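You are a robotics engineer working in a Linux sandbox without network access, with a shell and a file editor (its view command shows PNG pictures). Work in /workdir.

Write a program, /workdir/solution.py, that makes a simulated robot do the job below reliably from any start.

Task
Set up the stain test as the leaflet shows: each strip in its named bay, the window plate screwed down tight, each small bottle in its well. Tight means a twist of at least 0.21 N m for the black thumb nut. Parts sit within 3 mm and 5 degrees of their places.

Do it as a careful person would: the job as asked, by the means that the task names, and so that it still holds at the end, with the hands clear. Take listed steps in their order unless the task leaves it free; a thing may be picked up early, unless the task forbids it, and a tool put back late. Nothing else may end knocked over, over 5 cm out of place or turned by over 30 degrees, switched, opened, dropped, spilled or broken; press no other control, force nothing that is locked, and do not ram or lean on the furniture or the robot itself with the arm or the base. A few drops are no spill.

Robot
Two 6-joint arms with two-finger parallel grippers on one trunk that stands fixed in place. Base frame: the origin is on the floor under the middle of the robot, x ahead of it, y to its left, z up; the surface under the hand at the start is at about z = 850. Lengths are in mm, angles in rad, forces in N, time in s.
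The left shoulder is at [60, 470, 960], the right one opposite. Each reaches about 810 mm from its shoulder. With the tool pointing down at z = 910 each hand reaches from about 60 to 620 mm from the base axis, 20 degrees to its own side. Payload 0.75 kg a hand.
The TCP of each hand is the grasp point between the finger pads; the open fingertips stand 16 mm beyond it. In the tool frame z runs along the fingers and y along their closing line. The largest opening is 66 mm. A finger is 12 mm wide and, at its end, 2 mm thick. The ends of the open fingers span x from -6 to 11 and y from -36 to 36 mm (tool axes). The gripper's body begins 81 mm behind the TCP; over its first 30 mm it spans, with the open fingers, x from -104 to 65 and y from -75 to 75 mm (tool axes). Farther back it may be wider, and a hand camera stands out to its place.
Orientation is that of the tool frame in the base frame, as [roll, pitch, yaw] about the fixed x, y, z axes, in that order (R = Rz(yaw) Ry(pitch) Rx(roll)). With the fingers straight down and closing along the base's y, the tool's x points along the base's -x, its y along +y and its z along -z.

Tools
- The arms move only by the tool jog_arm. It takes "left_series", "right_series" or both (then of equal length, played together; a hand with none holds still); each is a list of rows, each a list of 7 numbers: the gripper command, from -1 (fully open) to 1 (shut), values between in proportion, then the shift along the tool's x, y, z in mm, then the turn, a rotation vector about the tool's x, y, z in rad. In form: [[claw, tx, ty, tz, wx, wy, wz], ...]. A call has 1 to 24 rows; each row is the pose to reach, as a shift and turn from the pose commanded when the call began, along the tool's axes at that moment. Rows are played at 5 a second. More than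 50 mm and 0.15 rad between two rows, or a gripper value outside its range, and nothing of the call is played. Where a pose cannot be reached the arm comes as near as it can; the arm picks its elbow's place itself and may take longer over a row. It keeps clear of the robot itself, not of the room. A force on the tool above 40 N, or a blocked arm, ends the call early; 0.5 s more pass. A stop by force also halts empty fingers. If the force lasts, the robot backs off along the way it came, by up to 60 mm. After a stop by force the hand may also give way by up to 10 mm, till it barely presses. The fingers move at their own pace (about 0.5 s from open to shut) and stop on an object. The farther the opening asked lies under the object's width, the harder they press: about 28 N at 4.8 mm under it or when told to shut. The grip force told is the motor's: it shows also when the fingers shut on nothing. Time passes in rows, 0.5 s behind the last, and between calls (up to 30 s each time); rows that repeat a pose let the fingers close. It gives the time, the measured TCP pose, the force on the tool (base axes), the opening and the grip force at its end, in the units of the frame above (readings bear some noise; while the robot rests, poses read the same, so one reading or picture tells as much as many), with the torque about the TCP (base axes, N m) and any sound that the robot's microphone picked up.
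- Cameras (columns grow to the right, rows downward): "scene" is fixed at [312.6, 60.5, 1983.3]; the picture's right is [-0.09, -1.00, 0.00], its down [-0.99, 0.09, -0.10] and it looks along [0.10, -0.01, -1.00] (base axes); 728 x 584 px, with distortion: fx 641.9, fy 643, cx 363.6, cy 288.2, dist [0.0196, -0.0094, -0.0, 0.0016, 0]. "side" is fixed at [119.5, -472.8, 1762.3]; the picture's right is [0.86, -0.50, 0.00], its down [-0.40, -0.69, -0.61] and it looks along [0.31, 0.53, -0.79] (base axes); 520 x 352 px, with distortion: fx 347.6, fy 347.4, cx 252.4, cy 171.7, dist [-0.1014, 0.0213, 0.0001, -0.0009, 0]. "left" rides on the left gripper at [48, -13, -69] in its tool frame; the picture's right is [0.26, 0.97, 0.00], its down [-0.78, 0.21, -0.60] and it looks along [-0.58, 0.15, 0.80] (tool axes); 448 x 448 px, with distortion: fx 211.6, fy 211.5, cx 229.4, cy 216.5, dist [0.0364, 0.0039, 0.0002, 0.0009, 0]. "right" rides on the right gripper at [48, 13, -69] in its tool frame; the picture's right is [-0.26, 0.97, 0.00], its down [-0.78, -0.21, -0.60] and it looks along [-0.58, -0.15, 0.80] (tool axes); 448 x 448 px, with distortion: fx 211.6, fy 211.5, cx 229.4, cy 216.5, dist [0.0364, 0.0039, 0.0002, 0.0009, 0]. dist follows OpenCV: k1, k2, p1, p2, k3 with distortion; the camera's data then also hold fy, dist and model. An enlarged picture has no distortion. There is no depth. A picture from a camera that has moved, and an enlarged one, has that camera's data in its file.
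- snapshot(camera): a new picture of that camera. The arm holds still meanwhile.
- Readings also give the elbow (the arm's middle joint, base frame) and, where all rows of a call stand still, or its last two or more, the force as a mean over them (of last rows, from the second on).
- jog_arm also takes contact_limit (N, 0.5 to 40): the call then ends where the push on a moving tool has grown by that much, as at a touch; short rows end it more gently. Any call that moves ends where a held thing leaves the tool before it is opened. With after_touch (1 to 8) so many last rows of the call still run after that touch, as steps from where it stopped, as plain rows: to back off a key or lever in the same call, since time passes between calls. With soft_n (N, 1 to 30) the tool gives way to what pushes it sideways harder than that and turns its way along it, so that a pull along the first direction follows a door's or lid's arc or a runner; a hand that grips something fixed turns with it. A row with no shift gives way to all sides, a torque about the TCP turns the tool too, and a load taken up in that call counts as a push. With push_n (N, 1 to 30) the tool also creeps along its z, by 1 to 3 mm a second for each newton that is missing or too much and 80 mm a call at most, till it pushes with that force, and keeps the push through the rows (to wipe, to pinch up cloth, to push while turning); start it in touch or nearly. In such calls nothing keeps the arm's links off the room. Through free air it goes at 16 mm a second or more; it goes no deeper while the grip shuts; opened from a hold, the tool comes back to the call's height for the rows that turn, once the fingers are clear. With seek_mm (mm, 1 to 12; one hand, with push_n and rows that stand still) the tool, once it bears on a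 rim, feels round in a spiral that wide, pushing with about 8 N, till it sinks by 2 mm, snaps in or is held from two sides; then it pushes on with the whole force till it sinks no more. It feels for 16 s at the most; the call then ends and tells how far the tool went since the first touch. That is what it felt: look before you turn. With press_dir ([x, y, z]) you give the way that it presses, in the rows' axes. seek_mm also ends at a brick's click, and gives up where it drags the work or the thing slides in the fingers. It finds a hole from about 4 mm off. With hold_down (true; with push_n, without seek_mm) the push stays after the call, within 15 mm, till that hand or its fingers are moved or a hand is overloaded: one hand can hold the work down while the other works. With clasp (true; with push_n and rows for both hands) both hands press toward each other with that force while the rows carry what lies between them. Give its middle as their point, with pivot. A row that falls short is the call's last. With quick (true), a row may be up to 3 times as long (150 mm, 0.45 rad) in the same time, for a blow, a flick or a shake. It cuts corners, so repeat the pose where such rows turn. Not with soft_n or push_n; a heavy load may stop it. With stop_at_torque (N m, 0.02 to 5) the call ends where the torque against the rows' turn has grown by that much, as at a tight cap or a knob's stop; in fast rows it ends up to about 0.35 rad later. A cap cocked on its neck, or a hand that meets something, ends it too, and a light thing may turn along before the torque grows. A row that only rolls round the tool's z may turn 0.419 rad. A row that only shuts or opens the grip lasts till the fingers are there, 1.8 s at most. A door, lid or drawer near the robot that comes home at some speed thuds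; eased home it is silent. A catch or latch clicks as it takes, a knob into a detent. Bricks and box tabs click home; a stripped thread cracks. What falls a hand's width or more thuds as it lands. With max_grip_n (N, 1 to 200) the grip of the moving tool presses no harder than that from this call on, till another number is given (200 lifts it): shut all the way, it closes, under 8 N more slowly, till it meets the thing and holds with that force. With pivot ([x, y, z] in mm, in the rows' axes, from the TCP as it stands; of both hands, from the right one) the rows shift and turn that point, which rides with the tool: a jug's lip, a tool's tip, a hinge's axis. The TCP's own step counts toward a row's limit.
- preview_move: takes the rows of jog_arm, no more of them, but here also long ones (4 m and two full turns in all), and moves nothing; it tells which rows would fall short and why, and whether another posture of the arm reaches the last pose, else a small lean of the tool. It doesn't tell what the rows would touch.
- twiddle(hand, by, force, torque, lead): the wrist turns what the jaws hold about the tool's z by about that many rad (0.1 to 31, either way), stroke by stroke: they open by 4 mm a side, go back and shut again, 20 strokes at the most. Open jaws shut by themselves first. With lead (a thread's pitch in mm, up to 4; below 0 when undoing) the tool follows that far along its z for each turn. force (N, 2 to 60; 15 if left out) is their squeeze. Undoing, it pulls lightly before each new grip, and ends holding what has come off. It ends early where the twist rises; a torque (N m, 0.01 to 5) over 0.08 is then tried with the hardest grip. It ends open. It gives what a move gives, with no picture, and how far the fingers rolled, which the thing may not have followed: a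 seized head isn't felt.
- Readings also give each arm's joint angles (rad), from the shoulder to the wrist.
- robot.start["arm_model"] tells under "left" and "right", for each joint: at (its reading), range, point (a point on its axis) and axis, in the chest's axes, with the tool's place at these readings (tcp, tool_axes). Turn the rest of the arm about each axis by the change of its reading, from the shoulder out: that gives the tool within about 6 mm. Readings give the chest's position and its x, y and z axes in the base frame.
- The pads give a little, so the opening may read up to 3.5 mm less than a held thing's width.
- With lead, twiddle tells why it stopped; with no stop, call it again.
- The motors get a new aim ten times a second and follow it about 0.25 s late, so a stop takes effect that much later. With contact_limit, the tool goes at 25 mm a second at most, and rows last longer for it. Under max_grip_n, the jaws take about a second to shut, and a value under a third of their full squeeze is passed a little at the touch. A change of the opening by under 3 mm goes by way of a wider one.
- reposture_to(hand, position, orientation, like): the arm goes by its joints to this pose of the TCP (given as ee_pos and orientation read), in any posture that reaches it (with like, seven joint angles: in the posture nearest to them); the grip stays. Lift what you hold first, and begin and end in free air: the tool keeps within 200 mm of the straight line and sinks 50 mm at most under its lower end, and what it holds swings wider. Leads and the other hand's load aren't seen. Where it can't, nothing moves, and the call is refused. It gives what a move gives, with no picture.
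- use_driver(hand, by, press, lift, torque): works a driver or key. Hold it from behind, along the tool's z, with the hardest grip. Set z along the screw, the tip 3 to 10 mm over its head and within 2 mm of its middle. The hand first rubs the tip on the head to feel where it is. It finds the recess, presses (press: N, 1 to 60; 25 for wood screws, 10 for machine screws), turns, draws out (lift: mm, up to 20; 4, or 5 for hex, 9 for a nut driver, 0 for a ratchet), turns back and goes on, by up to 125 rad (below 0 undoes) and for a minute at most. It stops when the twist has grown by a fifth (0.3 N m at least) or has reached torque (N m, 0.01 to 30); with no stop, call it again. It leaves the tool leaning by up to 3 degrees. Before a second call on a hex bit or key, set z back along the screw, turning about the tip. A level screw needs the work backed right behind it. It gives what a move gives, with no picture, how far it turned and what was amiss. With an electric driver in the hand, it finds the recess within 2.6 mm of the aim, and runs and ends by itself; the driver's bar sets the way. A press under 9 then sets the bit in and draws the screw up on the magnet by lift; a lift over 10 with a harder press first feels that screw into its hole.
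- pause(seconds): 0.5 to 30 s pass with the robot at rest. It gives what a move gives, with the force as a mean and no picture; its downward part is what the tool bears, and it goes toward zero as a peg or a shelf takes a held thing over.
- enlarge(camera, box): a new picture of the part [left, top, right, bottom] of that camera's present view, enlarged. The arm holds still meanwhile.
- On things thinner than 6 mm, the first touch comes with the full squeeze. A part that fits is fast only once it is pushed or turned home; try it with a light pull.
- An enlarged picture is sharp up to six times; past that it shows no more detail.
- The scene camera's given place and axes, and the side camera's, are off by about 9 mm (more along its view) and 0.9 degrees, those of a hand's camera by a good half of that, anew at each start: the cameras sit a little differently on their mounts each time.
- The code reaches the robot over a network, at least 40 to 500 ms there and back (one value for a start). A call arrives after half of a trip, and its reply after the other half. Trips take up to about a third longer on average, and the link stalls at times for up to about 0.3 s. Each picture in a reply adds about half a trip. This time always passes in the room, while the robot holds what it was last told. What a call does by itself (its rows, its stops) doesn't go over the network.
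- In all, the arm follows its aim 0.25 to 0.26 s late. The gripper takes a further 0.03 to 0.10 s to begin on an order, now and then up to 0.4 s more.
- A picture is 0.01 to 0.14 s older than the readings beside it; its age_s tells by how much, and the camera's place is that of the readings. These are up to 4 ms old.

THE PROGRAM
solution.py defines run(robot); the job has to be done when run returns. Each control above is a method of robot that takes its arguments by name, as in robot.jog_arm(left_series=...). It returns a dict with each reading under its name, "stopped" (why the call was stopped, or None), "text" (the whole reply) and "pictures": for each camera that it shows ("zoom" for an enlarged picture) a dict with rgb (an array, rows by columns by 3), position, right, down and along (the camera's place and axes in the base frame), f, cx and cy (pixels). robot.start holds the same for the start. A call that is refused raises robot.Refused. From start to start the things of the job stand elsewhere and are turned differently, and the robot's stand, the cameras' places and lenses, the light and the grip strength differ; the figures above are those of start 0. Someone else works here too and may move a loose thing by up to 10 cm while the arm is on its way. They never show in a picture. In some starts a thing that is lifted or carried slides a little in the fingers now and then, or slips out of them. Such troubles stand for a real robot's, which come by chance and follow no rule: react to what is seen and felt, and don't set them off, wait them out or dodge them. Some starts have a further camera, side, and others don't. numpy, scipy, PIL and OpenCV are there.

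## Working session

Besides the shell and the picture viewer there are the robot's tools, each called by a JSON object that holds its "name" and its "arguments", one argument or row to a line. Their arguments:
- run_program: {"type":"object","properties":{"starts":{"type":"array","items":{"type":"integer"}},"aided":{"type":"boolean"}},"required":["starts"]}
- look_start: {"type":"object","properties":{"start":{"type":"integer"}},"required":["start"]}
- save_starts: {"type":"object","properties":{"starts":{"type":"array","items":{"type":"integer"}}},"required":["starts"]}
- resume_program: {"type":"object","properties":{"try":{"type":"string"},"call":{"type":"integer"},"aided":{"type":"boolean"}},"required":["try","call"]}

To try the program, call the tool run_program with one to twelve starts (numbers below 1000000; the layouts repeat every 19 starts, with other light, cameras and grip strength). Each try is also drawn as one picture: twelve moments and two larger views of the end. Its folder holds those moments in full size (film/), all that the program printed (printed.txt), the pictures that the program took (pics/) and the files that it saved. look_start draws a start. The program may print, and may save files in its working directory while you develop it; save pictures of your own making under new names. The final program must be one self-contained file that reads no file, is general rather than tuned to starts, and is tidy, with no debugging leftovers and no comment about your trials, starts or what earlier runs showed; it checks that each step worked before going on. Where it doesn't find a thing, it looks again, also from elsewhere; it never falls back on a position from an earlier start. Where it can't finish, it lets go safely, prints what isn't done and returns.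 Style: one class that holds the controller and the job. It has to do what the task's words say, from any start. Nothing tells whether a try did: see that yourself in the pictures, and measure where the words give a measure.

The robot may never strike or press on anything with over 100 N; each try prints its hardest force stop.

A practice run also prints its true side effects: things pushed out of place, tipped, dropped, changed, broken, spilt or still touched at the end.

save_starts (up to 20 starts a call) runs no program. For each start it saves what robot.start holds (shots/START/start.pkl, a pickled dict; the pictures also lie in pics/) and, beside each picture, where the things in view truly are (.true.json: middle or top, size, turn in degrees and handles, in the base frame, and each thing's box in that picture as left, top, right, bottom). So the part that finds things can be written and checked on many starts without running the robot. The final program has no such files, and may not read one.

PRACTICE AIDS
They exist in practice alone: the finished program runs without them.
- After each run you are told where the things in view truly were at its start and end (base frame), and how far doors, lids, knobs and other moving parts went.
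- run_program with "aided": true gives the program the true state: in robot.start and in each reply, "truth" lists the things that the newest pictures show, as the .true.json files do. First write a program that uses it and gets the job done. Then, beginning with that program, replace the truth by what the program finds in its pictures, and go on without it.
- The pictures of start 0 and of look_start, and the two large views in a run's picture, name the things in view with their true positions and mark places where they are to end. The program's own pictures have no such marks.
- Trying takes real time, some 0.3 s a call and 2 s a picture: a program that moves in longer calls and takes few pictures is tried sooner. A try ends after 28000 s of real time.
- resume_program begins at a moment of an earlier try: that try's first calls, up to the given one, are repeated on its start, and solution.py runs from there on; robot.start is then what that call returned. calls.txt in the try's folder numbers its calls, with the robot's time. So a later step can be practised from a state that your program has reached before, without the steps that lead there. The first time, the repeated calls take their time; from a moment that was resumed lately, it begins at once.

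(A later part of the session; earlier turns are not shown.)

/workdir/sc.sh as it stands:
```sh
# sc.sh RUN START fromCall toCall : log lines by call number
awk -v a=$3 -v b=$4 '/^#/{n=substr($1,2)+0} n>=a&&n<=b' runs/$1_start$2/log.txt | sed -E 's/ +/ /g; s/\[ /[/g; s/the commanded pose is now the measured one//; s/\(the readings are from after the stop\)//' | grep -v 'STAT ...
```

{"name": "run_program", "arguments": {
  "starts": [200,201,203,204,205,206],
  "aided": true
}}

```text
start 200: the program ran to its end; ended at 752 s after 443 calls; force stops 0; side effects: none; picture: runs/034_start200/film.png
truly, at the start (base frame, mm): plastic test strip middle [581.0, 346.0, 862.0], turned -162.0 degrees; pine test strip middle [419.0, 389.0, 862.0], turned 95.0 degrees; composite test strip middle [422.0, 293.0, 862.0], turned -91.0 degrees; window plate middle [367.0, 40.0, 868.0], turned -101.0 degrees; small ketchup bottle middle [610.0, -376.0, 920.0], turned 40.0 degrees; small mustard bottle middle [470.0, -477.0, 920.0], turned 78.0 degrees; black thumb nut middle [361.0, -365.0, 859.0], turned -60.0 degrees; black thumb nut middle [360.0, -260.0, 859.0], turned 52.0 degrees; plate rest middle [367.0, 40.0, 857.0], turned -101.0 degrees; stain test plank middle [510.0, -60.0, 894.0], turned -90.0 degrees; stain test leaflet middle [709.0, -70.0, 983.0], turned -89.0 degrees
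truly, at the end (base frame, mm): plastic test strip middle [511.0, 15.0, 903.0], turned 90.0 degrees; pine test strip middle [511.0, -59.0, 903.0], turned -90.0 degrees; composite test strip middle [511.0, -135.0, 903.0], turned 90.0 degrees; window plate middle [510.0, -59.0, 920.0], turned -90.0 degrees; small ketchup bottle middle [610.0, -376.0, 920.0], turned 40.0 degrees; small mustard bottle middle [470.0, -477.0, 920.0], turned 78.0 degrees; black thumb nut middle [361.0, -365.0, 859.0], turned -60.0 degrees; black thumb nut middle [360.0, -260.0, 859.0], turned 52.0 degrees; plate rest middle [318.0, 56.0, 857.0], turned -105.0 degrees

start 201: the program ran to its end; ended at 467 s after 259 calls; force stops 1, the hardest at 40 N; side effects: none; picture: runs/034_start201/film.png
truly, at the start (base frame, mm): plastic test strip middle [558.0, 286.0, 862.0], turned -155.0 degrees; pine test strip middle [418.0, 406.0, 862.0], turned -139.0 degrees; composite test strip middle [300.0, 174.0, 862.0], turned -2.0 degrees; window plate middle [306.0, -136.0, 868.0], turned -95.0 degrees; small ketchup bottle middle [508.0, -369.0, 920.0], turned 86.0 degrees; small mustard bottle middle [367.0, -363.0, 920.0], turned -30.0 degrees; black thumb nut middle [286.0, -371.0, 859.0], turned -72.0 degrees; black thumb nut middle [510.0, -275.0, 859.0], turned 132.0 degrees; plate rest middle [306.0, -136.0, 857.0], turned -95.0 degrees; stain test plank middle [460.0, -10.0, 894.0], turned -90.0 degrees; stain test leaflet middle [669.0, -93.0, 983.0], turned -92.0 degrees
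truly, at the end (base frame, mm): plastic test strip middle [460.0, 65.0, 903.0], turned 90.0 degrees; pine test strip middle [460.0, -10.0, 903.0], turned 90.0 degrees; composite test strip middle [461.0, -85.0, 903.0], turned -90.0 degrees; window plate middle [460.0, -11.0, 920.0], turned -90.0 degrees; small ketchup bottle middle [508.0, -369.0, 920.0], turned 86.0 degrees; small mustard bottle middle [367.0, -363.0, 920.0], turned -30.0 degrees; black thumb nut middle [286.0, -371.0, 859.0], turned -72.0 degrees; black thumb nut middle [510.0, -275.0, 859.0], turned 132.0 degrees; plate rest middle [306.0, -136.0, 857.0], turned -94.0 degrees

start 203: the program ran to its end; ended at 525 s after 263 calls; force stops 0; side effects: none; picture: runs/034_start203/film.png
truly, at the start (base frame, mm): plastic test strip middle [581.0, 383.0, 862.0], turned -44.0 degrees; pine test strip middle [344.0, 423.0, 862.0], turned -72.0 degrees; composite test strip middle [322.0, 294.0, 862.0], turned -13.0 degrees; window plate middle [317.0, -71.0, 868.0], turned -100.0 degrees; small ketchup bottle middle [336.0, -407.0, 920.0], turned 157.0 degrees; small mustard bottle middle [315.0, -328.0, 920.0], turned 6.0 degrees; black thumb nut middle [465.0, -286.0, 859.0], turned 103.0 degrees; black thumb nut middle [509.0, -218.0, 859.0], turned -14.0 degrees; plate rest middle [317.0, -71.0, 857.0], turned -100.0 degrees; stain test plank middle [460.0, 40.0, 894.0], turned -90.0 degrees; stain test leaflet middle [656.0, 15.0, 983.0], turned -87.0 degrees
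truly, at the end (base frame, mm): plastic test strip middle [460.0, 115.0, 903.0], turned -90.0 degrees; pine test strip middle [460.0, 41.0, 903.0], turned -90.0 degrees; composite test strip middle [460.0, -35.0, 903.0], turned 90.0 degrees; window plate middle [461.0, 39.0, 920.0], turned -90.0 degrees; small ketchup bottle middle [336.0, -407.0, 920.0], turned 157.0 degrees; small mustard bottle middle [315.0, -328.0, 920.0], turned 6.0 degrees; black thumb nut middle [465.0, -286.0, 859.0], turned 103.0 degrees; black thumb nut middle [509.0, -218.0, 859.0], turned -14.0 degrees; plate rest middle [317.0, -71.0, 857.0], turned -100.0 degrees

start 204: the program ran to its end; ended at 409 s after 277 calls; force stops 0; side effects: none; picture: runs/034_start204/film.png
truly, at the start (base frame, mm): plastic test strip middle [497.0, 297.0, 862.0], turned -124.0 degrees; pine test strip middle [360.0, 369.0, 862.0], turned -114.0 degrees; composite test strip middle [321.0, 234.0, 862.0], turned -21.0 degrees; window plate middle [333.0, 2.0, 868.0], turned -90.0 degrees; small ketchup bottle middle [566.0, -322.0, 920.0], turned 45.0 degrees; small mustard bottle middle [423.0, -313.0, 920.0], turned 131.0 degrees; black thumb nut middle [318.0, -316.0, 859.0], turned -103.0 degrees; black thumb nut middle [303.0, -385.0, 859.0], turned 68.0 degrees; plate rest middle [333.0, 2.0, 857.0], turned -90.0 degrees; stain test plank middle [460.0, -10.0, 894.0], turned -90.0 degrees; stain test leaflet middle [653.0, 17.0, 983.0], turned -92.0 degrees
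truly, at the end (base frame, mm): plastic test strip middle [460.0, 65.0, 903.0], turned -90.0 degrees; pine test strip middle [460.0, -10.0, 903.0], turned 90.0 degrees; composite test strip middle [460.0, -85.0, 903.0], turned -90.0 degrees; window plate middle [460.0, -11.0, 920.0], turned -90.0 degrees; small ketchup bottle middle [566.0, -322.0, 920.0], turned 45.0 degrees; small mustard bottle middle [423.0, -313.0, 920.0], turned 131.0 degrees; black thumb nut middle [318.0, -316.0, 859.0], turned -103.0 degrees; black thumb nut middle [303.0, -385.0, 859.0], turned 68.0 degrees

start 205: the program ran to its end; ended at 441 s after 272 calls; force stops 0; side effects: none; picture: runs/034_start205/film.png
truly, at the start (base frame, mm): plastic test strip middle [600.0, 331.0, 862.0], turned -26.0 degrees; pine test strip middle [334.0, 506.0, 862.0], turned 15.0 degrees; composite test strip middle [436.0, 424.0, 862.0], turned -17.0 degrees; window plate middle [313.0, 195.0, 868.0], turned -84.0 degrees; small ketchup bottle middle [538.0, -317.0, 920.0], turned 78.0 degrees; small mustard bottle middle [310.0, -148.0, 920.0], turned 139.0 degrees; black thumb nut middle [350.0, -228.0, 859.0], turned -93.0 degrees; black thumb nut middle [441.0, -249.0, 859.0], turned -126.0 degrees; plate rest middle [313.0, 195.0, 857.0], turned -84.0 degrees; stain test plank middle [460.0, 90.0, 894.0], turned -90.0 degrees; stain test leaflet middle [657.0, -21.0, 983.0], turned -90.0 degrees
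truly, at the end (base frame, mm): plastic test strip middle [459.0, 166.0, 903.0], turned 90.0 degrees; pine test strip middle [460.0, 91.0, 903.0], turned -90.0 degrees; composite test strip middle [460.0, 16.0, 903.0], turned -90.0 degrees; window plate middle [460.0, 90.0, 920.0], turned -90.0 degrees; small ketchup bottle middle [538.0, -317.0, 920.0], turned 78.0 degrees; small mustard bottle middle [310.0, -148.0, 920.0], turned 139.0 degrees; black thumb nut middle [350.0, -228.0, 859.0], turned -93.0 degrees; black thumb nut middle [441.0, -249.0, 859.0], turned -126.0 degrees; plate rest middle [312.0, 196.0, 857.0], turned -84.0 degrees

start 206: the program ran to its end; ended at 886 s after 495 calls; force stops 0; side effects: none; picture: runs/034_start206/film.png
truly, at the start (base frame, mm): plastic test strip middle [645.0, 322.0, 862.0], turned -17.0 degrees; pine test strip middle [498.0, 296.0, 862.0], turned 27.0 degrees; composite test strip middle [526.0, 402.0, 862.0], turned -96.0 degrees; window plate middle [350.0, -40.0, 868.0], turned -99.0 degrees; small ketchup bottle middle [397.0, -361.0, 920.0], turned 166.0 degrees; small mustard bottle middle [516.0, -343.0, 920.0], turned -98.0 degrees; black thumb nut middle [577.0, -333.0, 859.0], turned 10.0 degrees; black thumb nut middle [366.0, -296.0, 859.0], turned 24.0 degrees; plate rest middle [350.0, -40.0, 857.0], turned -99.0 degrees; stain test plank middle [510.0, -10.0, 894.0], turned -90.0 degrees
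truly, at the end (base frame, mm): plastic test strip middle [510.0, 64.0, 903.0], turned -90.0 degrees; pine test strip middle [510.0, -10.0, 903.0], turned 90.0 degrees; composite test strip middle [509.0, -86.0, 903.0], turned 90.0 degrees; window plate middle [510.0, -11.0, 920.0], turned -90.0 degrees; small ketchup bottle middle [397.0, -361.0, 920.0], turned 166.0 degrees; small mustard bottle middle [516.0, -343.0, 920.0], turned -98.0 degrees; black thumb nut middle [577.0, -333.0, 859.0], turned 10.0 degrees; black thumb nut middle [366.0, -296.0, 859.0], turned 24.0 degrees; plate rest middle [350.0, 58.0, 857.0], turned -76.0 degrees
```

```bash
cd /workdir; for s in 200 201 203 204 205 206; do echo == $s; grep -E 'Trying|Giving|DROP|no drop|DRAG|NEIGH|TRACKED|leant|PLAN window|search plate r' runs/034_start$s/log.txt | cut -c1-125 | awk '{k=$3$4$5$6$7$8; c[k]++; if(c[k]<=2) print}' | head -16; done
```

```text
== 200
#51 t96  DROP plastic strip [-104.5   90.4   54.6]
#81 t187  TRACKED plastic strip False TRUE [-101, 90, 25] y-6 t42
#82 t204  DRAG plastic strip 85 [ -87. -204.    0.] right lean 25 goal [-179.3 -114.6   35.8]
#115 t287  TRACKED plastic strip False TRUE [-132, 96, 27] y-14 t56
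#116 t295  DRAG plastic strip 53 [   6. -156.    0.] right lean 20 goal [-136.   -57.8   21.2]
#140 t349  TRACKED plastic strip False TRUE [-134, 88, 12] y-19 t0
#353 t635  PLAN window plate right n1 c2.0 lean 20 off -0 to [410.7   2.2 905. ] 0.1s
#364 t650  PLAN window plate right n1 c1.3 lean 19 off -1 to [410.7   2.2 905. ] 0.1s
#366 t653  DROP window plate [-105.    49.6   55.3]
#380 t682  TRACKED window plate False TRUE [-106, 49, 4] y-93 t0
#380 t682  PLAN window plate right WIN n1 c7.9 lean 20 off 38 to [515.6 -48.6 920. ] 0.5s
#399 t703  PLAN window plate right WIN n1 c2.4 lean -21 off 38 to [515.6 -48.6 920. ] 0.0s
== 201
#47 t96  DROP plastic strip [-107.9   48.1   54.7]
#61 t127  TRACKED plastic strip False TRUE [-112, 63, 23] y178 t13
Trying again: the left arm was stopped: stopped in row 2 (left hand): the force on the tool passed its limit at 40 N (the rea
#196 t351  PLAN window plate right n1 c0.4 lean 5 off 0 to [344.7 -27.  905. ] 0.1s
#207 t368  PLAN window plate right n1 c0.4 lean 5 off -1 to [344.7 -27.  905. ] 0.1s
#209 t373  DROP window plate [-107.9  -19.    50.4]
#223 t404  TRACKED window plate False TRUE [-106, -19, 12] y-91 t20
#223 t404  PLAN window plate None 0.5s
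#224 t408  NEIGHBOUR window plate
#225 t408  PLAN window plate left WIN n1 c14.6 lean -25 off 38 to [453.3  -8.8 920. ] 0.5s
#238 t430  PLAN window plate left WIN n1 c3.1 lean 25 off 38 to [453.3  -8.8 920. ] 0.0s
== 203
#52 t108  DROP plastic strip [-103.1    8.    58.6]
#74 t172  TRACKED plastic strip False TRUE [-105, 7, 34] y-174 t0
#75 t190  NEIGHBOUR plastic strip
#187 t381  PLAN window plate right n1 c0.8 lean 10 off 0 to [358.  -17.6 905. ] 0.1s
#199 t401  PLAN window plate right n1 c0.6 lean 10 off -2 to [358.  -17.6 905. ] 0.1s
#201 t406  DROP window plate [-106.1  -48.6   52.4]
#219 t444  TRACKED window plate False TRUE [-103, -50, 15] y-92 t5
#219 t444  PLAN window plate left WIN n1 c4.7 lean 15 off 38 to [463.5  29.7 920. ] 0.6s
#233 t472  PLAN window plate left WIN n1 c1.0 lean 16 off 37 to [463.5  29.7 920. ] 0.0s
== 204
#46 t78  DROP plastic strip [-98.2 -26.9  52. ]
#60 t107  TRACKED plastic strip False TRUE [-111, -28, 34] y180 t0
#197 t300  PLAN window plate left n1 c0.6 lean 5 off 0 to [344.6  -5.6 905. ] 0.1s
#208 t315  PLAN window plate left n1 c0.5 lean 5 off 1 to [344.6  -5.6 905. ] 0.1s
#210 t317  DROP window plate [-109.4   28.3   55.1]
#224 t346  TRACKED window plate False TRUE [-109, 29, 18] y-91 t0
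#224 t346  PLAN window plate right WIN n1 c8.0 lean 25 off 38 to [452.5 -36.8 920. ] 0.5s
#240 t364  PLAN window plate right WIN n1 c2.2 lean 26 off 38 to [452.5 -36.8 920. ] 0.0s
== 205
#54 t97  DROP plastic strip [-105.5  -51.5   59.6]
#68 t127  TRACKED plastic strip False TRUE [-107, -66, 26] y171 t15
#197 t320  PLAN window plate left n1 c0.3 lean 0 off 0 to [349.8  90.5 905. ] 0.1s
#209 t336  PLAN window plate left n1 c0.2 lean -0 off 0 to [349.8  90.5 905. ] 0.1s
#211 t340  DROP window plate [-106.3    9.1   53.6]
#225 t368  TRACKED window plate False TRUE [-111, 10, 12] y-93 t20
#225 t368  PLAN window plate None 0.6s
#226 t377  NEIGHBOUR window plate
#227 t377  PLAN window plate None 0.5s
#228 t380  NEIGHBOUR window plate
#229 t380  PLAN window plate left WIN n1 c16.5 lean 20 off 38 to [455.4  82.2 920. ] 0.5s
#242 t397  PLAN window plate left WIN n1 c1.4 lean 21 off 38 to [455.4  82.2 920. ] 0.0s
== 206
#53 t108  DROP plastic strip [-102.6   -5.8   54.8]
#77 t175  TRACKED plastic strip False TRUE [-102, -11, 22] y175 t27
#78 t190  DRAG plastic strip 66 [-18. 195.   0.] left lean 20 goal [-125.4  185.5   11.5]
#101 t249  TRACKED plastic strip False TRUE [-122, 190, 12] y-179 t0
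#336 t624  PLAN window plate left n1 c2.4 lean 20 off -0 to [407.  -14.1 905. ] 0.1s
#347 t642  PLAN window plate left n1 c1.8 lean 20 off 0 to [407.  -14.1 905. ] 0.1s
#349 t646  DROP window plate [-106.2   -0.3   54.1]
#363 t680  TRACKED window plate False TRUE [-103, 0, 16] y-90 t5
#363 t680  PLAN window plate right WIN n1 c9.6 lean 35 off 38 to [512.9 -11.9 920. ] 0.5s
#391 t718  PLAN window plate right WIN n1 c4.1 lean -35 off 37 to [512.9 -11.9 920. ] 0.0s
#452 t810  PLAN window plate right n1 c11.9 lean 40 off -12 to [513.1 -12.1 920. ] 0.1s
#464 t831  PLAN window plate right n1 c11.2 lean 40 off -13 to [513.1 -12.1 920. ] 0.0s
```

```bash
cd /workdir; n=$(grep -B1 'Trying again: the left arm was stopped' runs/034_start201/log.txt | head -1 | cut -d' ' -f1 | tr -d '#'); sh sc.sh 034 201 $((n-22)) $((n+8)) | cut -c1-150 | grep -v STATE; grep -E "^ *($((n-2))|$((n-1))|$n)\b" runs/034_start201/calls.txt | cut -c1-200; grep -h "stopped in row" runs/025_start*/log.txt | grep '^#' | cut -c1-100
```

```text
#85 t174 see plank [0. 0.2 -0.1 -0. 0. 0. ] sh0.89 n61 
#85 t174 load [1.3 -0. 1.4 0.1 -0.9 -0. ] sh0.85 n78 
#85 t174 MISFIT plastic 1.7 -0.5 TRUE [1, 74, 53] y90 t0
#87 t178 grip 60.0 60.3 0.0
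#91 t182 see plank [0.4 0.1 -0.2 0. -0. 0.1] sh0.97 n269 
#91 t182 MISFIT plastic 0.6 0.2 TRUE [1, 74, 53] y90 t0
#91 t182 SEAT 1 plastic strip True [-0.1 -0.7 0.5 -0.1 -0.1 0.2] sh0.99 n57 1.00 0.50 0.91 0.88 0.81 0.85 0.99 TRUE [1, 74, 53] y90 t0
#93 t189 swing left 1 miss [-5 30 4 3 -2 -3]
#95 t189 PLAN pine strip left n1 c6.7 lean -30 off -0 to [452.9 -9. 890. ] 0.3s
#98 t199 swing left 1 miss [-3 4 5 3 -5 -5]
#99 t199 see pine st [0. -0.3 0.1 -0. -0.1 0.1] sh1.00 n99 
#101 t202 settle 2 [-1.6 -0.2 -1. 0.2 0. 0.1] bias [0 -23 -8 0 7 -2]
#103 t205 | stopped in row 2 (left hand): the force on the tool passed its limit at 40 N ; 
Trying again: the left arm was stopped: stopped in row 2 (left hand): the force on the tool passed its limit at 40 N ; .
#110 t219 swing left 1 miss [-7 9 6 1 1 -3]
#111 t219 search pine st (array([422.9, 355.6, 850. ]), -51, 0) sh1.00
#111 t219 PLAN pine strip left n1 c6.8 lean -30 off -0 to [452.9 -9. 890. ] 0.4s
101 201.9 s jog_arm
102 203.8 s jog_arm
103 205.2 s jog_arm
#179 t246     | stopped in row 9 (right hand): the force on the tool passed its limit at 40 N (the r
#607 t933     | stopped in row 14 (left hand): the torque grew by the amount asked; the commanded po
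#641 t990     | stopped in row 11 (right hand): the torque grew by the amount asked; the commanded p
#921 t1343     | stopped in row 7 (right hand): the torque grew by the amount asked; the commanded p
#953 t1400     | stopped in row 4 (left hand): the torque grew by the amount asked; the commanded po
#971 t1419     | stopped in row 3 (left hand): the torque grew by the amount asked; the commanded po
#508 t994     | stopped in row 8 (left hand): the torque grew by the amount asked; the commanded pos
#535 t1046     | stopped in row 3 (right hand): the torque grew by the amount asked; the commanded p
#484 t950     | stopped in row 12 (left hand): the torque grew by the amount asked; the commanded po
#505 t998     | stopped in row 3 (right hand): the torque grew by the amount asked; the commanded po
#502 t892     | stopped in row 10 (left hand): the torque grew by the amount asked; the commanded po
#536 t950     | stopped in row 3 (right hand): the torque grew by the amount asked; the commanded po
#760 t1300     | stopped in row 9 (right hand): the torque grew by the amount asked; the commanded p
#784 t1353     | stopped in row 6 (left hand): the torque grew by the amount asked; the commanded po
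#633 t1104     | stopped in row 6 (right hand): the torque grew by the amount asked; the commanded p
#661 t1161     | stopped in row 10 (left hand): the torque grew by the amount asked; the commanded p
#595 t1020     | stopped in row 9 (left hand): the torque grew by the amount asked; the commanded po
#625 t1073     | stopped in row 10 (right hand): the torque grew by the amount asked; the commanded 
#149 t267     | the left upper arm leant on something, up to 15 N | stopped in row 4 (left hand): th
#531 t1073     | stopped in row 7 (left hand): the torque grew by the amount asked; the commanded po
#553 t1123     | stopped in row 8 (right hand): the torque grew by the amount asked; the commanded p
#620 t1018     | stopped in row 9 (right hand): the torque grew by the amount asked; the commanded p
#646 t1068     | stopped in row 3 (left hand): the torque grew by the amount asked; the commanded po
#631 t1084     | stopped in row 5 (left hand): the torque grew by the amount asked; the commanded po
#667 t1137     | stopped in row 4 (right hand): the torque grew by the amount asked; the commanded p
#834 t1318     | stopped in row 4 (right hand): the torque grew by the amount asked; the commanded p
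#867 t1378     | stopped in row 4 (left hand): the torque grew by the amount asked; the commanded po
```

```bash
cd /workdir; wc -l src/*.py; cat e.py; cat mk.sh; cat src/h6_job.py
```

```text
   113 src/a_geom.py
   100 src/b_shape.py
   238 src/c_vision.py
   102 src/d_arm.py
   184 src/e_things.py
   118 src/f_room.py
   117 src/g_survey.py
    85 src/h0_head.py
   161 src/h1_move.py
   286 src/h2_see.py
   101 src/h3_plan.py
   272 src/h4_carry.py
    90 src/h5_screw.py
    73 src/h6_job.py
   159 src/z_wrap.py
  2199 total
def experiment(robot):
    Gap(robot).do_job()
cat src/[a-h]*.py src/z_wrap.py e.py > solution.py; python -m py_compile solution.py
    # ------------------------------------------------------------ the job

    def get_ready(self):
        """Lifts the hands out of the way, finds the things and learns the arms' errors."""
        if self.plank.pose is None:
            for arm in self.arms:
                self.anchor(arm)
                self.swing(arm, [np.r_[self.joints(arm.hand)[0], PARKED[arm.hand][1:]], PARKED[arm.hand]])
        self.survey()
        for arm in self.arms:
            if not arm.calibrated:
                self.calibrate(arm)

    def bring_nut(self):
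        """Sets a loose nut on the nearest free stud."""
        nuts = [nut for nut in self.nuts if self.holder(nut)]
        if not nuts:
            self.clear_hands()
            self.survey()
            nuts = [nut for nut in self.nuts if not nut.mounted]
        taken = [nut.place[1, 3] for nut in self.nuts if nut.mounted]
        places = [flat(0, y, STUD_TOP - NUT_DROP) for y in (STUD_Y, -STUD_Y) if y not in taken]
        way = lambda pair: norm((self.pose_of(pair[0]) - self.plank.pose @ pair[1])[:2, 3])
        for nut, place in sorted(product(nuts, places), key=way)[:1]:
            nut.place, nut.turns, nut.tight = place, 0.0, False
            self.bring(nut)

    def steps_left(self):
        """What is still to do, in the leaflet's order: the words for each step and the call that does it."""
        place = lambda things: [(f"the {t.name} is not in its place", partial(self.bring, t)) for t in things if not t.mounted]
        return ([("the hands are not calibrated", self.get_ready)] * (not all(arm.calibrated for arm in self.arms))
                + place([*self.strips, self.plate])
                + [("a thumb nut is not on its stud", self.bring_nut) for nut in self.nuts if not nut.mounted]
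                + [("the window plate is not screwed down tight", self.tighten)] * (not self.screwed_down)
                + place(self.bottles))

    def recover(self):
        """Takes stock after a setback, and lifts the hands away from the work."""
        with suppress(Setback):
            self.call("pause", seconds=1.0)
        for arm in self.arms:
            if np.abs(self.joints(arm.hand) - PARKED[arm.hand]).max() > 0.1 and self.plank.pose is not None:
                self.anchor(arm)
                if not arm.load and arm.grip > 0.9:
                    self.grip(arm, self.opening(arm) + 12)
                self.rise(arm)

    def withdraw(self):
        """Sets down whatever a hand still holds, and parks the arms."""
        for step in (self.clear_hands, *(partial(step, arm) for step in (self.let_down, self.park) for arm in self.arms)):
            with suppress(Setback):
                step()

    def do_job(self):
        setbacks = Counter()
        while steps := self.steps_left():
            words, step = steps[0]
            try:
                step()
            except Setback as setback:
                setbacks[words] += 1
                if setbacks[words] > 7 or self.reading["time"] > PATIENCE:
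                    print(f"Giving up: {setback}.")
                    break
                print(f"Trying again: {setback}.")
                with suppress(Setback):
                    self.recover()
        self.withdraw()
        print("\n".join(f"Not done: {words}." for words, _ in steps) or "The stain test is set up.")


def run(robot):
    StainTest(robot).do_job()
```

```bash
cd /workdir; cat src/e_things.py; cat src/h0_head.py
```

```text
# ---------------------------------------------------------------- the things of the job
# Each has its origin under its middle. The plank lies along its y; a strip, the plate and its rest along their x.

TABLE = 850.0
PLANK_TOP, STRIP_TOP, PLATE_TOP, STUD_TOP, STUD_Y = 40.0, 65.0, 73.0, 87.0, 125.0
BAYS = dict(plastic=75.0, pine=0.0, composite=-75.0)
BETWEEN_WINDOWS = 44.0
WELLS = dict(red=(20.0, 185.0), yellow=(20.0, -185.0))
# A thumb nut: how far it drops over its stud, its pitch, the angle between its flats, the opening that clears it,
# the turns that bring it near the plate, and the twist aimed at (N m; at least 0.21 is asked for).
NUT_DROP, THREAD_PITCH, FLAT, NUT_OPENING, RUN_DOWN, TIGHT = 7.0, 1.25, 36 * DEG, 46.0, 5.2, 0.34
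FINGER_TIP = np.array([[-0.2, 0, 16], [9.8, 0, 16], [9.8, 1.8, 16], [-0.2, 2, 16]])
FINGER_BASE = np.array([[-25.5, 7, -55], [20.6, 5.7, -38], [20.6, 25.3, -38], [-25.5, 25, -55]])


def plank_shape():
    bays = [box_outline(0, y, 101, 51) for y in BAYS.values()]
    return ([prism("wood", box_outline(0, 0, 140, 440), 0, PLANK_TOP, bevel=3.5, step=5),
             prism("black", box_outline(0, 0, 116.2, 215.1), PLANK_TOP, PLANK_TOP + 5, bays)]
            + [prism(colour, round_outline(*at, 27.8), PLANK_TOP, PLANK_TOP + 16, [round_outline(*at, 23.5)])
               for colour, at in WELLS.items()]
            + [prism("steel", round_outline(0, y, 4), PLANK_TOP, STUD_TOP, use_edges=False) for y in (STUD_Y, -STUD_Y)])


def strip_shape(material):
    return [prism(material, box_outline(0, 0, 100, 50), 0, 25, bevel=2)]


def plate_shape():
    holes = [round_outline(x, 0, 4.75, 16) for x in (STUD_Y, -STUD_Y)] + [round_outline(x, 0, 16) for x in BAYS.values()]
    return [prism("metal", box_outline(0, 0, 283.5, 50), 0, 8, holes, top_only=True)]


def rest_shape():
    return [prism("wood", box_outline(x, 0, length, width), 0, 14, bevel=1)
            for x, length, width in ((0, 198, 20), (105, 12, 70), (-105, 12, 70))]


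def nut_shape():
    return [prism("black", round_outline(0, 0, 16, 10), 6, 18, bevel=0.3, step=2),
            prism("black", round_outline(0, 0, 8, 16), 0, 6)]


def bottle_shape(colour):
    return [prism(colour, round_outline(0, 0, 22.2), 0, 99.2, bevel=2.6),
            prism(colour, round_outline(0, 0, 17.2), 97, 117.6, bevel=1), cone(colour, 117.6, 5.8, 140, 2.45)]


def upper_part(shape, z):
    """The shape without its edges below z."""
    return [Record(**{**vars(part), "edges": part.edges[part.edges[:, 2] >= z]}) for part in shape]


def block(low, high):
    """A box to keep clear of; what is seen against it has edges of no set colour."""
    (x, y, _), (length, width, _) = np.add(low, high) / 2, np.subtract(high, low)
    return [prism("paper", box_outline(x, y, length, width), low[2], high[2], use_edges=False)]


def both_fingers(points, opening):
    return [(points + [0, opening / 2, 0]) * [1, side, 1] for side in (1, -1)]


def finger_shape(opening):
    outline = (17, -38), (22, -45), (22, -56), (19, -81), (-23, -81), (-24, -58), (-15, -52)
    root = np.array([[x, y, z] for x, z in outline for y in (5, 25)])
    return ([wedge("finger", *ends) for ends in zip(both_fingers(FINGER_TIP, opening), both_fingers(FINGER_BASE, opening))]
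            + [hull("finger", corners) for corners in both_fingers(root, opening)])


def grasp(lean, offset, low):
    """The tool's pose on a thing: closing along its y, leaning about that, the fingers' lowest corner at height low."""
    tip = [offset + 7 * np.sin(lean), 0, low + 5 * abs(np.sin(lean))]
    return frame(rot([0, -lean, 0]) @ DOWN, tip) @ flat(-4.8, 0, -16)


def grasps_round(centres, past, sides=(0,)):
    """Grasps from all round, with the fingertips so far past a centre; sides turn their closing line about x."""
    return [frame(rot([side * DEG, 0, 0]) @ rot([0, lean * DEG, 0]) @ DOWN, centre) @ flat(-4.8, 0, past - 16)
            for centre, side, lean in product(centres, sides, range(0, 360, 15))]


def bulk(part):
    """Points that fill a part."""
    axes = [np.linspace(-half, half, 2 * int(half / 5) + 3) for half in part.half]
    points = part.centre + np.stack(np.meshgrid(*axes), -1).reshape(-1, 3)
    return points[(points @ part.planes[:, :3].T + part.planes[:, 3]).max(1) < 0.1]


def make_thing(name, shape, place=None, symmetry=1, falls=(), grasps=(), spares=(), rolls=(0,), ledges=(), let_fall=0.0):
    """A thing that looks the same in symmetry turns about its z, and that may also lie turned by falls (degrees).

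    Its grasps are given by lean, offset and height; spares are for when none of them will do. On the way into its
    place on the plank it may catch on ledges of the given heights. It is let go let_fall above that place."""
    corners, centre = np.vstack([part.corners for part in shape]), shape[0].centre
    size, points = np.ptp(corners, axis=0), np.vstack([bulk(part) for part in shape])
    rests = [rot(np.multiply(turn, DEG)) for turn in [(0, 0, 0), *falls]]
    grasps = [(lean * DEG, offset, low) for lean, offset, low in grasps]
    return Record(name=name, shape=shape, material=MATERIALS[shape[0].material], corners=corners, centre=centre,
                  size=size, bulk=points, core=centre + (points - centre) * (1 - 5 / size),
                  outline=np.vstack([part.edges[::3, :3] for part in shape] + [corners[::3]]),
                  variants=np.array([flat(0, 0, 0, 2 * np.pi * i / symmetry) for i in range(symmetry)]),
                  rests=[frame(R, np.r_[-(R @ centre)[:2], -(corners @ R[2]).min()]) for R in rests],
                  grasps=np.array([grasp(*way) for way in grasps]), spares=np.reshape(spares, (-1, 4, 4)),
                  grasp_costs=np.array([(offset / 14) ** 2 + 0.3 * (lean < 0) for lean, offset, _ in grasps]),
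                  rolls=np.multiply(rolls, DEG), place=place, ledges=ledges, let_fall=let_fall,
                  pose=None, doubtful=False, mounted=False, attempts=0, leave=0.0, turns=0.0, tight=False)


def make_strip(material):
    return make_thing(f"{material} strip", strip_shape(material), flat(0, BAYS[material], PLANK_TOP), 2,
                      falls=[(90, 0, 0), (0, 90, 0)], grasps=product(range(-35, 51, 5), range(-28, 29, 14), [9]),
                      spares=grasps_round([(x, 0, 12.5) for x in (-25, 0, 25)], 3, (0, 90)),
                      rolls=(0, -8, 8, -15, 15, -22, 22), ledges=[5])


def make_plate():
    """The plate. Where it lies flat it is gripped higher; where its sides are not free, through two of its windows."""
    holds = [np.eye(4)] + [flat(BAYS["plastic"] / 2, 0, 0, side * np.pi / 2) for side in (1, -1)]
    return make_thing("window plate", plate_shape(), flat(0, 0, STRIP_TOP, np.pi / 2), 2,
                      grasps=product(range(-35, 51, 5), (-12, 0, 12), [-2.5]), ledges=[22, 9], let_fall=5,
                      spares=[hold @ grasp(lean * DEG, 0, 2.5) for hold in holds for lean in range(-35, 51, 5)])


def make_nut():
    return make_thing("thumb nut", nut_shape(), None, 10, falls=[(90, 0, 0), (180, 0, 0)],
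                      grasps=product(range(-35, 46, 5), [0], [5]), spares=grasps_round([(0, 0, 10)], 2.5), ledges=[NUT_DROP])


def make_bottle(sauce, colour):
    return make_thing(f"{sauce} bottle", bottle_shape(colour), flat(*WELLS[colour], PLANK_TOP), 24, falls=[(0, 90, 0)],
                      grasps=product(range(-35, 71, 5), [0], [58]), spares=grasps_round([(0, 0, 62)], 7), ledges=[16])


def caught_poses(thing):
    """How a thing may lie against its place when it is caught on a ledge, all round or on one side."""
    for height in thing.ledges:
        yield flat(0, 0, height)
        for x, y in ((1, 0), (-1, 0), (0, 1), (0, -1)):
            yield frame(rot([y * height / thing.size[1], x * height / thing.size[0], 0]), height / 2 * UP)


def alike(thing, A, B):
    """Whether a thing looks nearly the same at two poses."""
    return (norm(apply(A - B, thing.centre)) < 4
            and np.einsum("ij,nij->n", A[:3, :3], (B @ thing.variants)[:, :3, :3]).max() > 1 + 2 * np.cos(9 * DEG))


def levelled(thing, pose):
    """A measured pose, laid exactly on the table if it nearly lies flat there, and never sunk into it."""
    for rest, variant in product(thing.rests, thing.variants):
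        lying = flat(*apply(pose, thing.centre)[:2], TABLE, yaw_of(pose @ variant @ inv(rest))) @ rest
        if alike(thing, lying, pose):
            return lying
    return shifted(pose, max(0, TABLE - apply(pose, thing.corners)[:, 2].min()) * UP)


def floor_under(points, things):
    """The height of the table, or of the topmost of the things, under each point."""
    sky = points.mean(0) + 1e5 * UP
    return np.maximum(sky[2] - cast([(thing.shape, thing.pose) for thing in things], sky, unit(points - sky))[0], TABLE)


def heights_over(thing, pose, others):
    """How high the points of a thing are over what is under them; it slips past what only its rim would touch."""
    return apply(pose, thing.bulk)[:, 2] - floor_under(apply(pose, thing.core), others)


def fallen(thing, pose, others):
    """The pose in which a thing, coming down from above pose, lies on the table or on other things."""
    centre = apply(pose, thing.centre)
    x, y, _ = (apply(pose, thing.bulk) - centre).T
    rise, *tilt = linprog([1, 0, 0], -np.c_[np.ones(len(x)), y, -x], heights_over(thing, pose, others),
                          bounds=[(None, None), (-0.6, 0.6), (-0.6, 0.6)]).x
    return motion(np.r_[0, 0, rise, np.arctan(tilt), 0], centre) @ pose


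def bench(plank_pose, leaflet_y):
    """What stands round the work, as shapes and poses: the leaflet, the wall, and the eight-sided panel on its easel."""
    panel = block([-20, -378, -157], [40, 378, 157])
    return ([(block([0, -214, -100], [350, 214, 0]), plank_pose @ frame(rot([0, -54 * DEG, 0]), [88, leaflet_y, 0])),
             (block([295, -1500, 0], [500, 1500, 1000]), plank_pose), (block([-150, 700, 0], [300, 1100, 700]), plank_pose)]
            + [(panel, plank_pose @ frame(rot([turn * DEG, 0, 0]), [-145, 870, 365])) for turn in (-45, 0, 45)])

# ---------------------------------------------------------------- the controller and the job

# For each joint: half the band in which friction holds it, the least step worth making, the size of a free step
# (rad), its stiffness (N mm a rad) and how far a radian of it moves the hand (mm).
BAND = np.array([2.5, 19, 5, 1.5, 1.5, 1]) / 1000
SLACK = np.array([0.8, 2.5, 3, 1.5, 1.5, 2]) / 1000
EASE = np.array([10, 6, 8, 15, 15, 20]) / 1000
STIFFNESS = np.array([80, 100, 220, 12, 35, 10]) * 1000.0
LEVERS = np.array([650, 650, 500, 300, 300, 280])
PARKED = {hand: np.array([-1.6 * side, -0.47, 1.87, 0, 1.72, 0]) for hand, side in SIDE.items()}
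PATIENCE = 4500.0
STANDING = spread([0.5, 0.5, 0.01], [0.01, 0.01, 0.15])


class Setback(Exception):
    """A step did not go as planned."""


class Blocked(Setback):
    """No arm can get at a thing."""


class StainTest:
    def __init__(self, robot):
        self.robot, self.reading = robot, robot.start
        self.arms = [self.new_arm(hand) for hand in HANDS]
        self.plank, self.rest = make_thing("plank", plank_shape()), make_thing("plate rest", rest_shape())
        self.plate, self.nuts = make_plate(), [make_nut(), make_nut()]
        self.strips = [make_strip(material) for material in BAYS]
        self.bottles = [make_bottle("ketchup", "red"), make_bottle("mustard", "yellow")]
        self.loose = [self.plate, *self.bottles, *self.strips, *self.nuts]
        self.bench, self.bare, self.camera_fixes, self.screwed_down = [], None, {}, False
        self.in_order, self.orderly_sight = True, None
        self.random = np.random.default_rng(0)

    def new_arm(self, hand):
        T = forward(hand, self.joints(hand))
        mount = inv(T) @ make_view(self.reading["pictures"][hand]).pose
        return Record(hand=hand, errors=np.zeros(30), cov=np.diag(ERROR_SPREAD ** 2), seen_at=self.joints(hand),
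                      given_mount=None, mount=mount, aim=T, bias=np.array([0, -20, -2, 0, 0, 0]) / 1000,
                      grip=-1.0, load=None, in_hand=None, calibrated=False)

    # ------------------------------------------------------------ readings

    def call(self, name, **arguments):
        try:
            reply = getattr(self.robot, name)(**arguments)
        except self.robot.Refused as refusal:
            raise Setback(f"the robot refused {name}: {refusal}") from None
        if "left_ee_pos" in reply:
            self.reading = reply
        for arm in self.arms:
            if arm.load and self.opening(arm) < 3:
                thing, arm.load = arm.load, None
                thing.doubtful = True
                raise Setback(f"the {thing.name} has slipped out of the fingers")
        return reply

    def joints(self, hand):
        """The motors' angles, from the tool's pose, which is read more finely than they are."""
        R = Rotation.from_euler("xyz", self.reading[hand + "_orientation"]).as_matrix()
        return inverse(hand, frame(R, self.reading[hand + "_ee_pos"]))

    def tool(self, arm):
        return true_tool(arm, self.joints(arm.hand))

    def opening(self, arm):
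        return self.reading[arm.hand + "_gripper_width"]

    def lead(self, arm):
        """How far the joints' aims lie ahead of the joints."""
        return inverse(arm.hand, arm.aim) - self.joints(arm.hand)

    def holder(self, thing):
        return next((arm for arm in self.arms if arm.load is thing), None)

    def pose_of(self, thing):
        arm = self.holder(thing)
        return self.tool(arm) @ arm.in_hand if arm else thing.pose

    def known(self, *but):
        things = [self.plank, self.rest, *self.loose]
        return [t for t in things if t.pose is not None and not any(t is other for other in but)]
```

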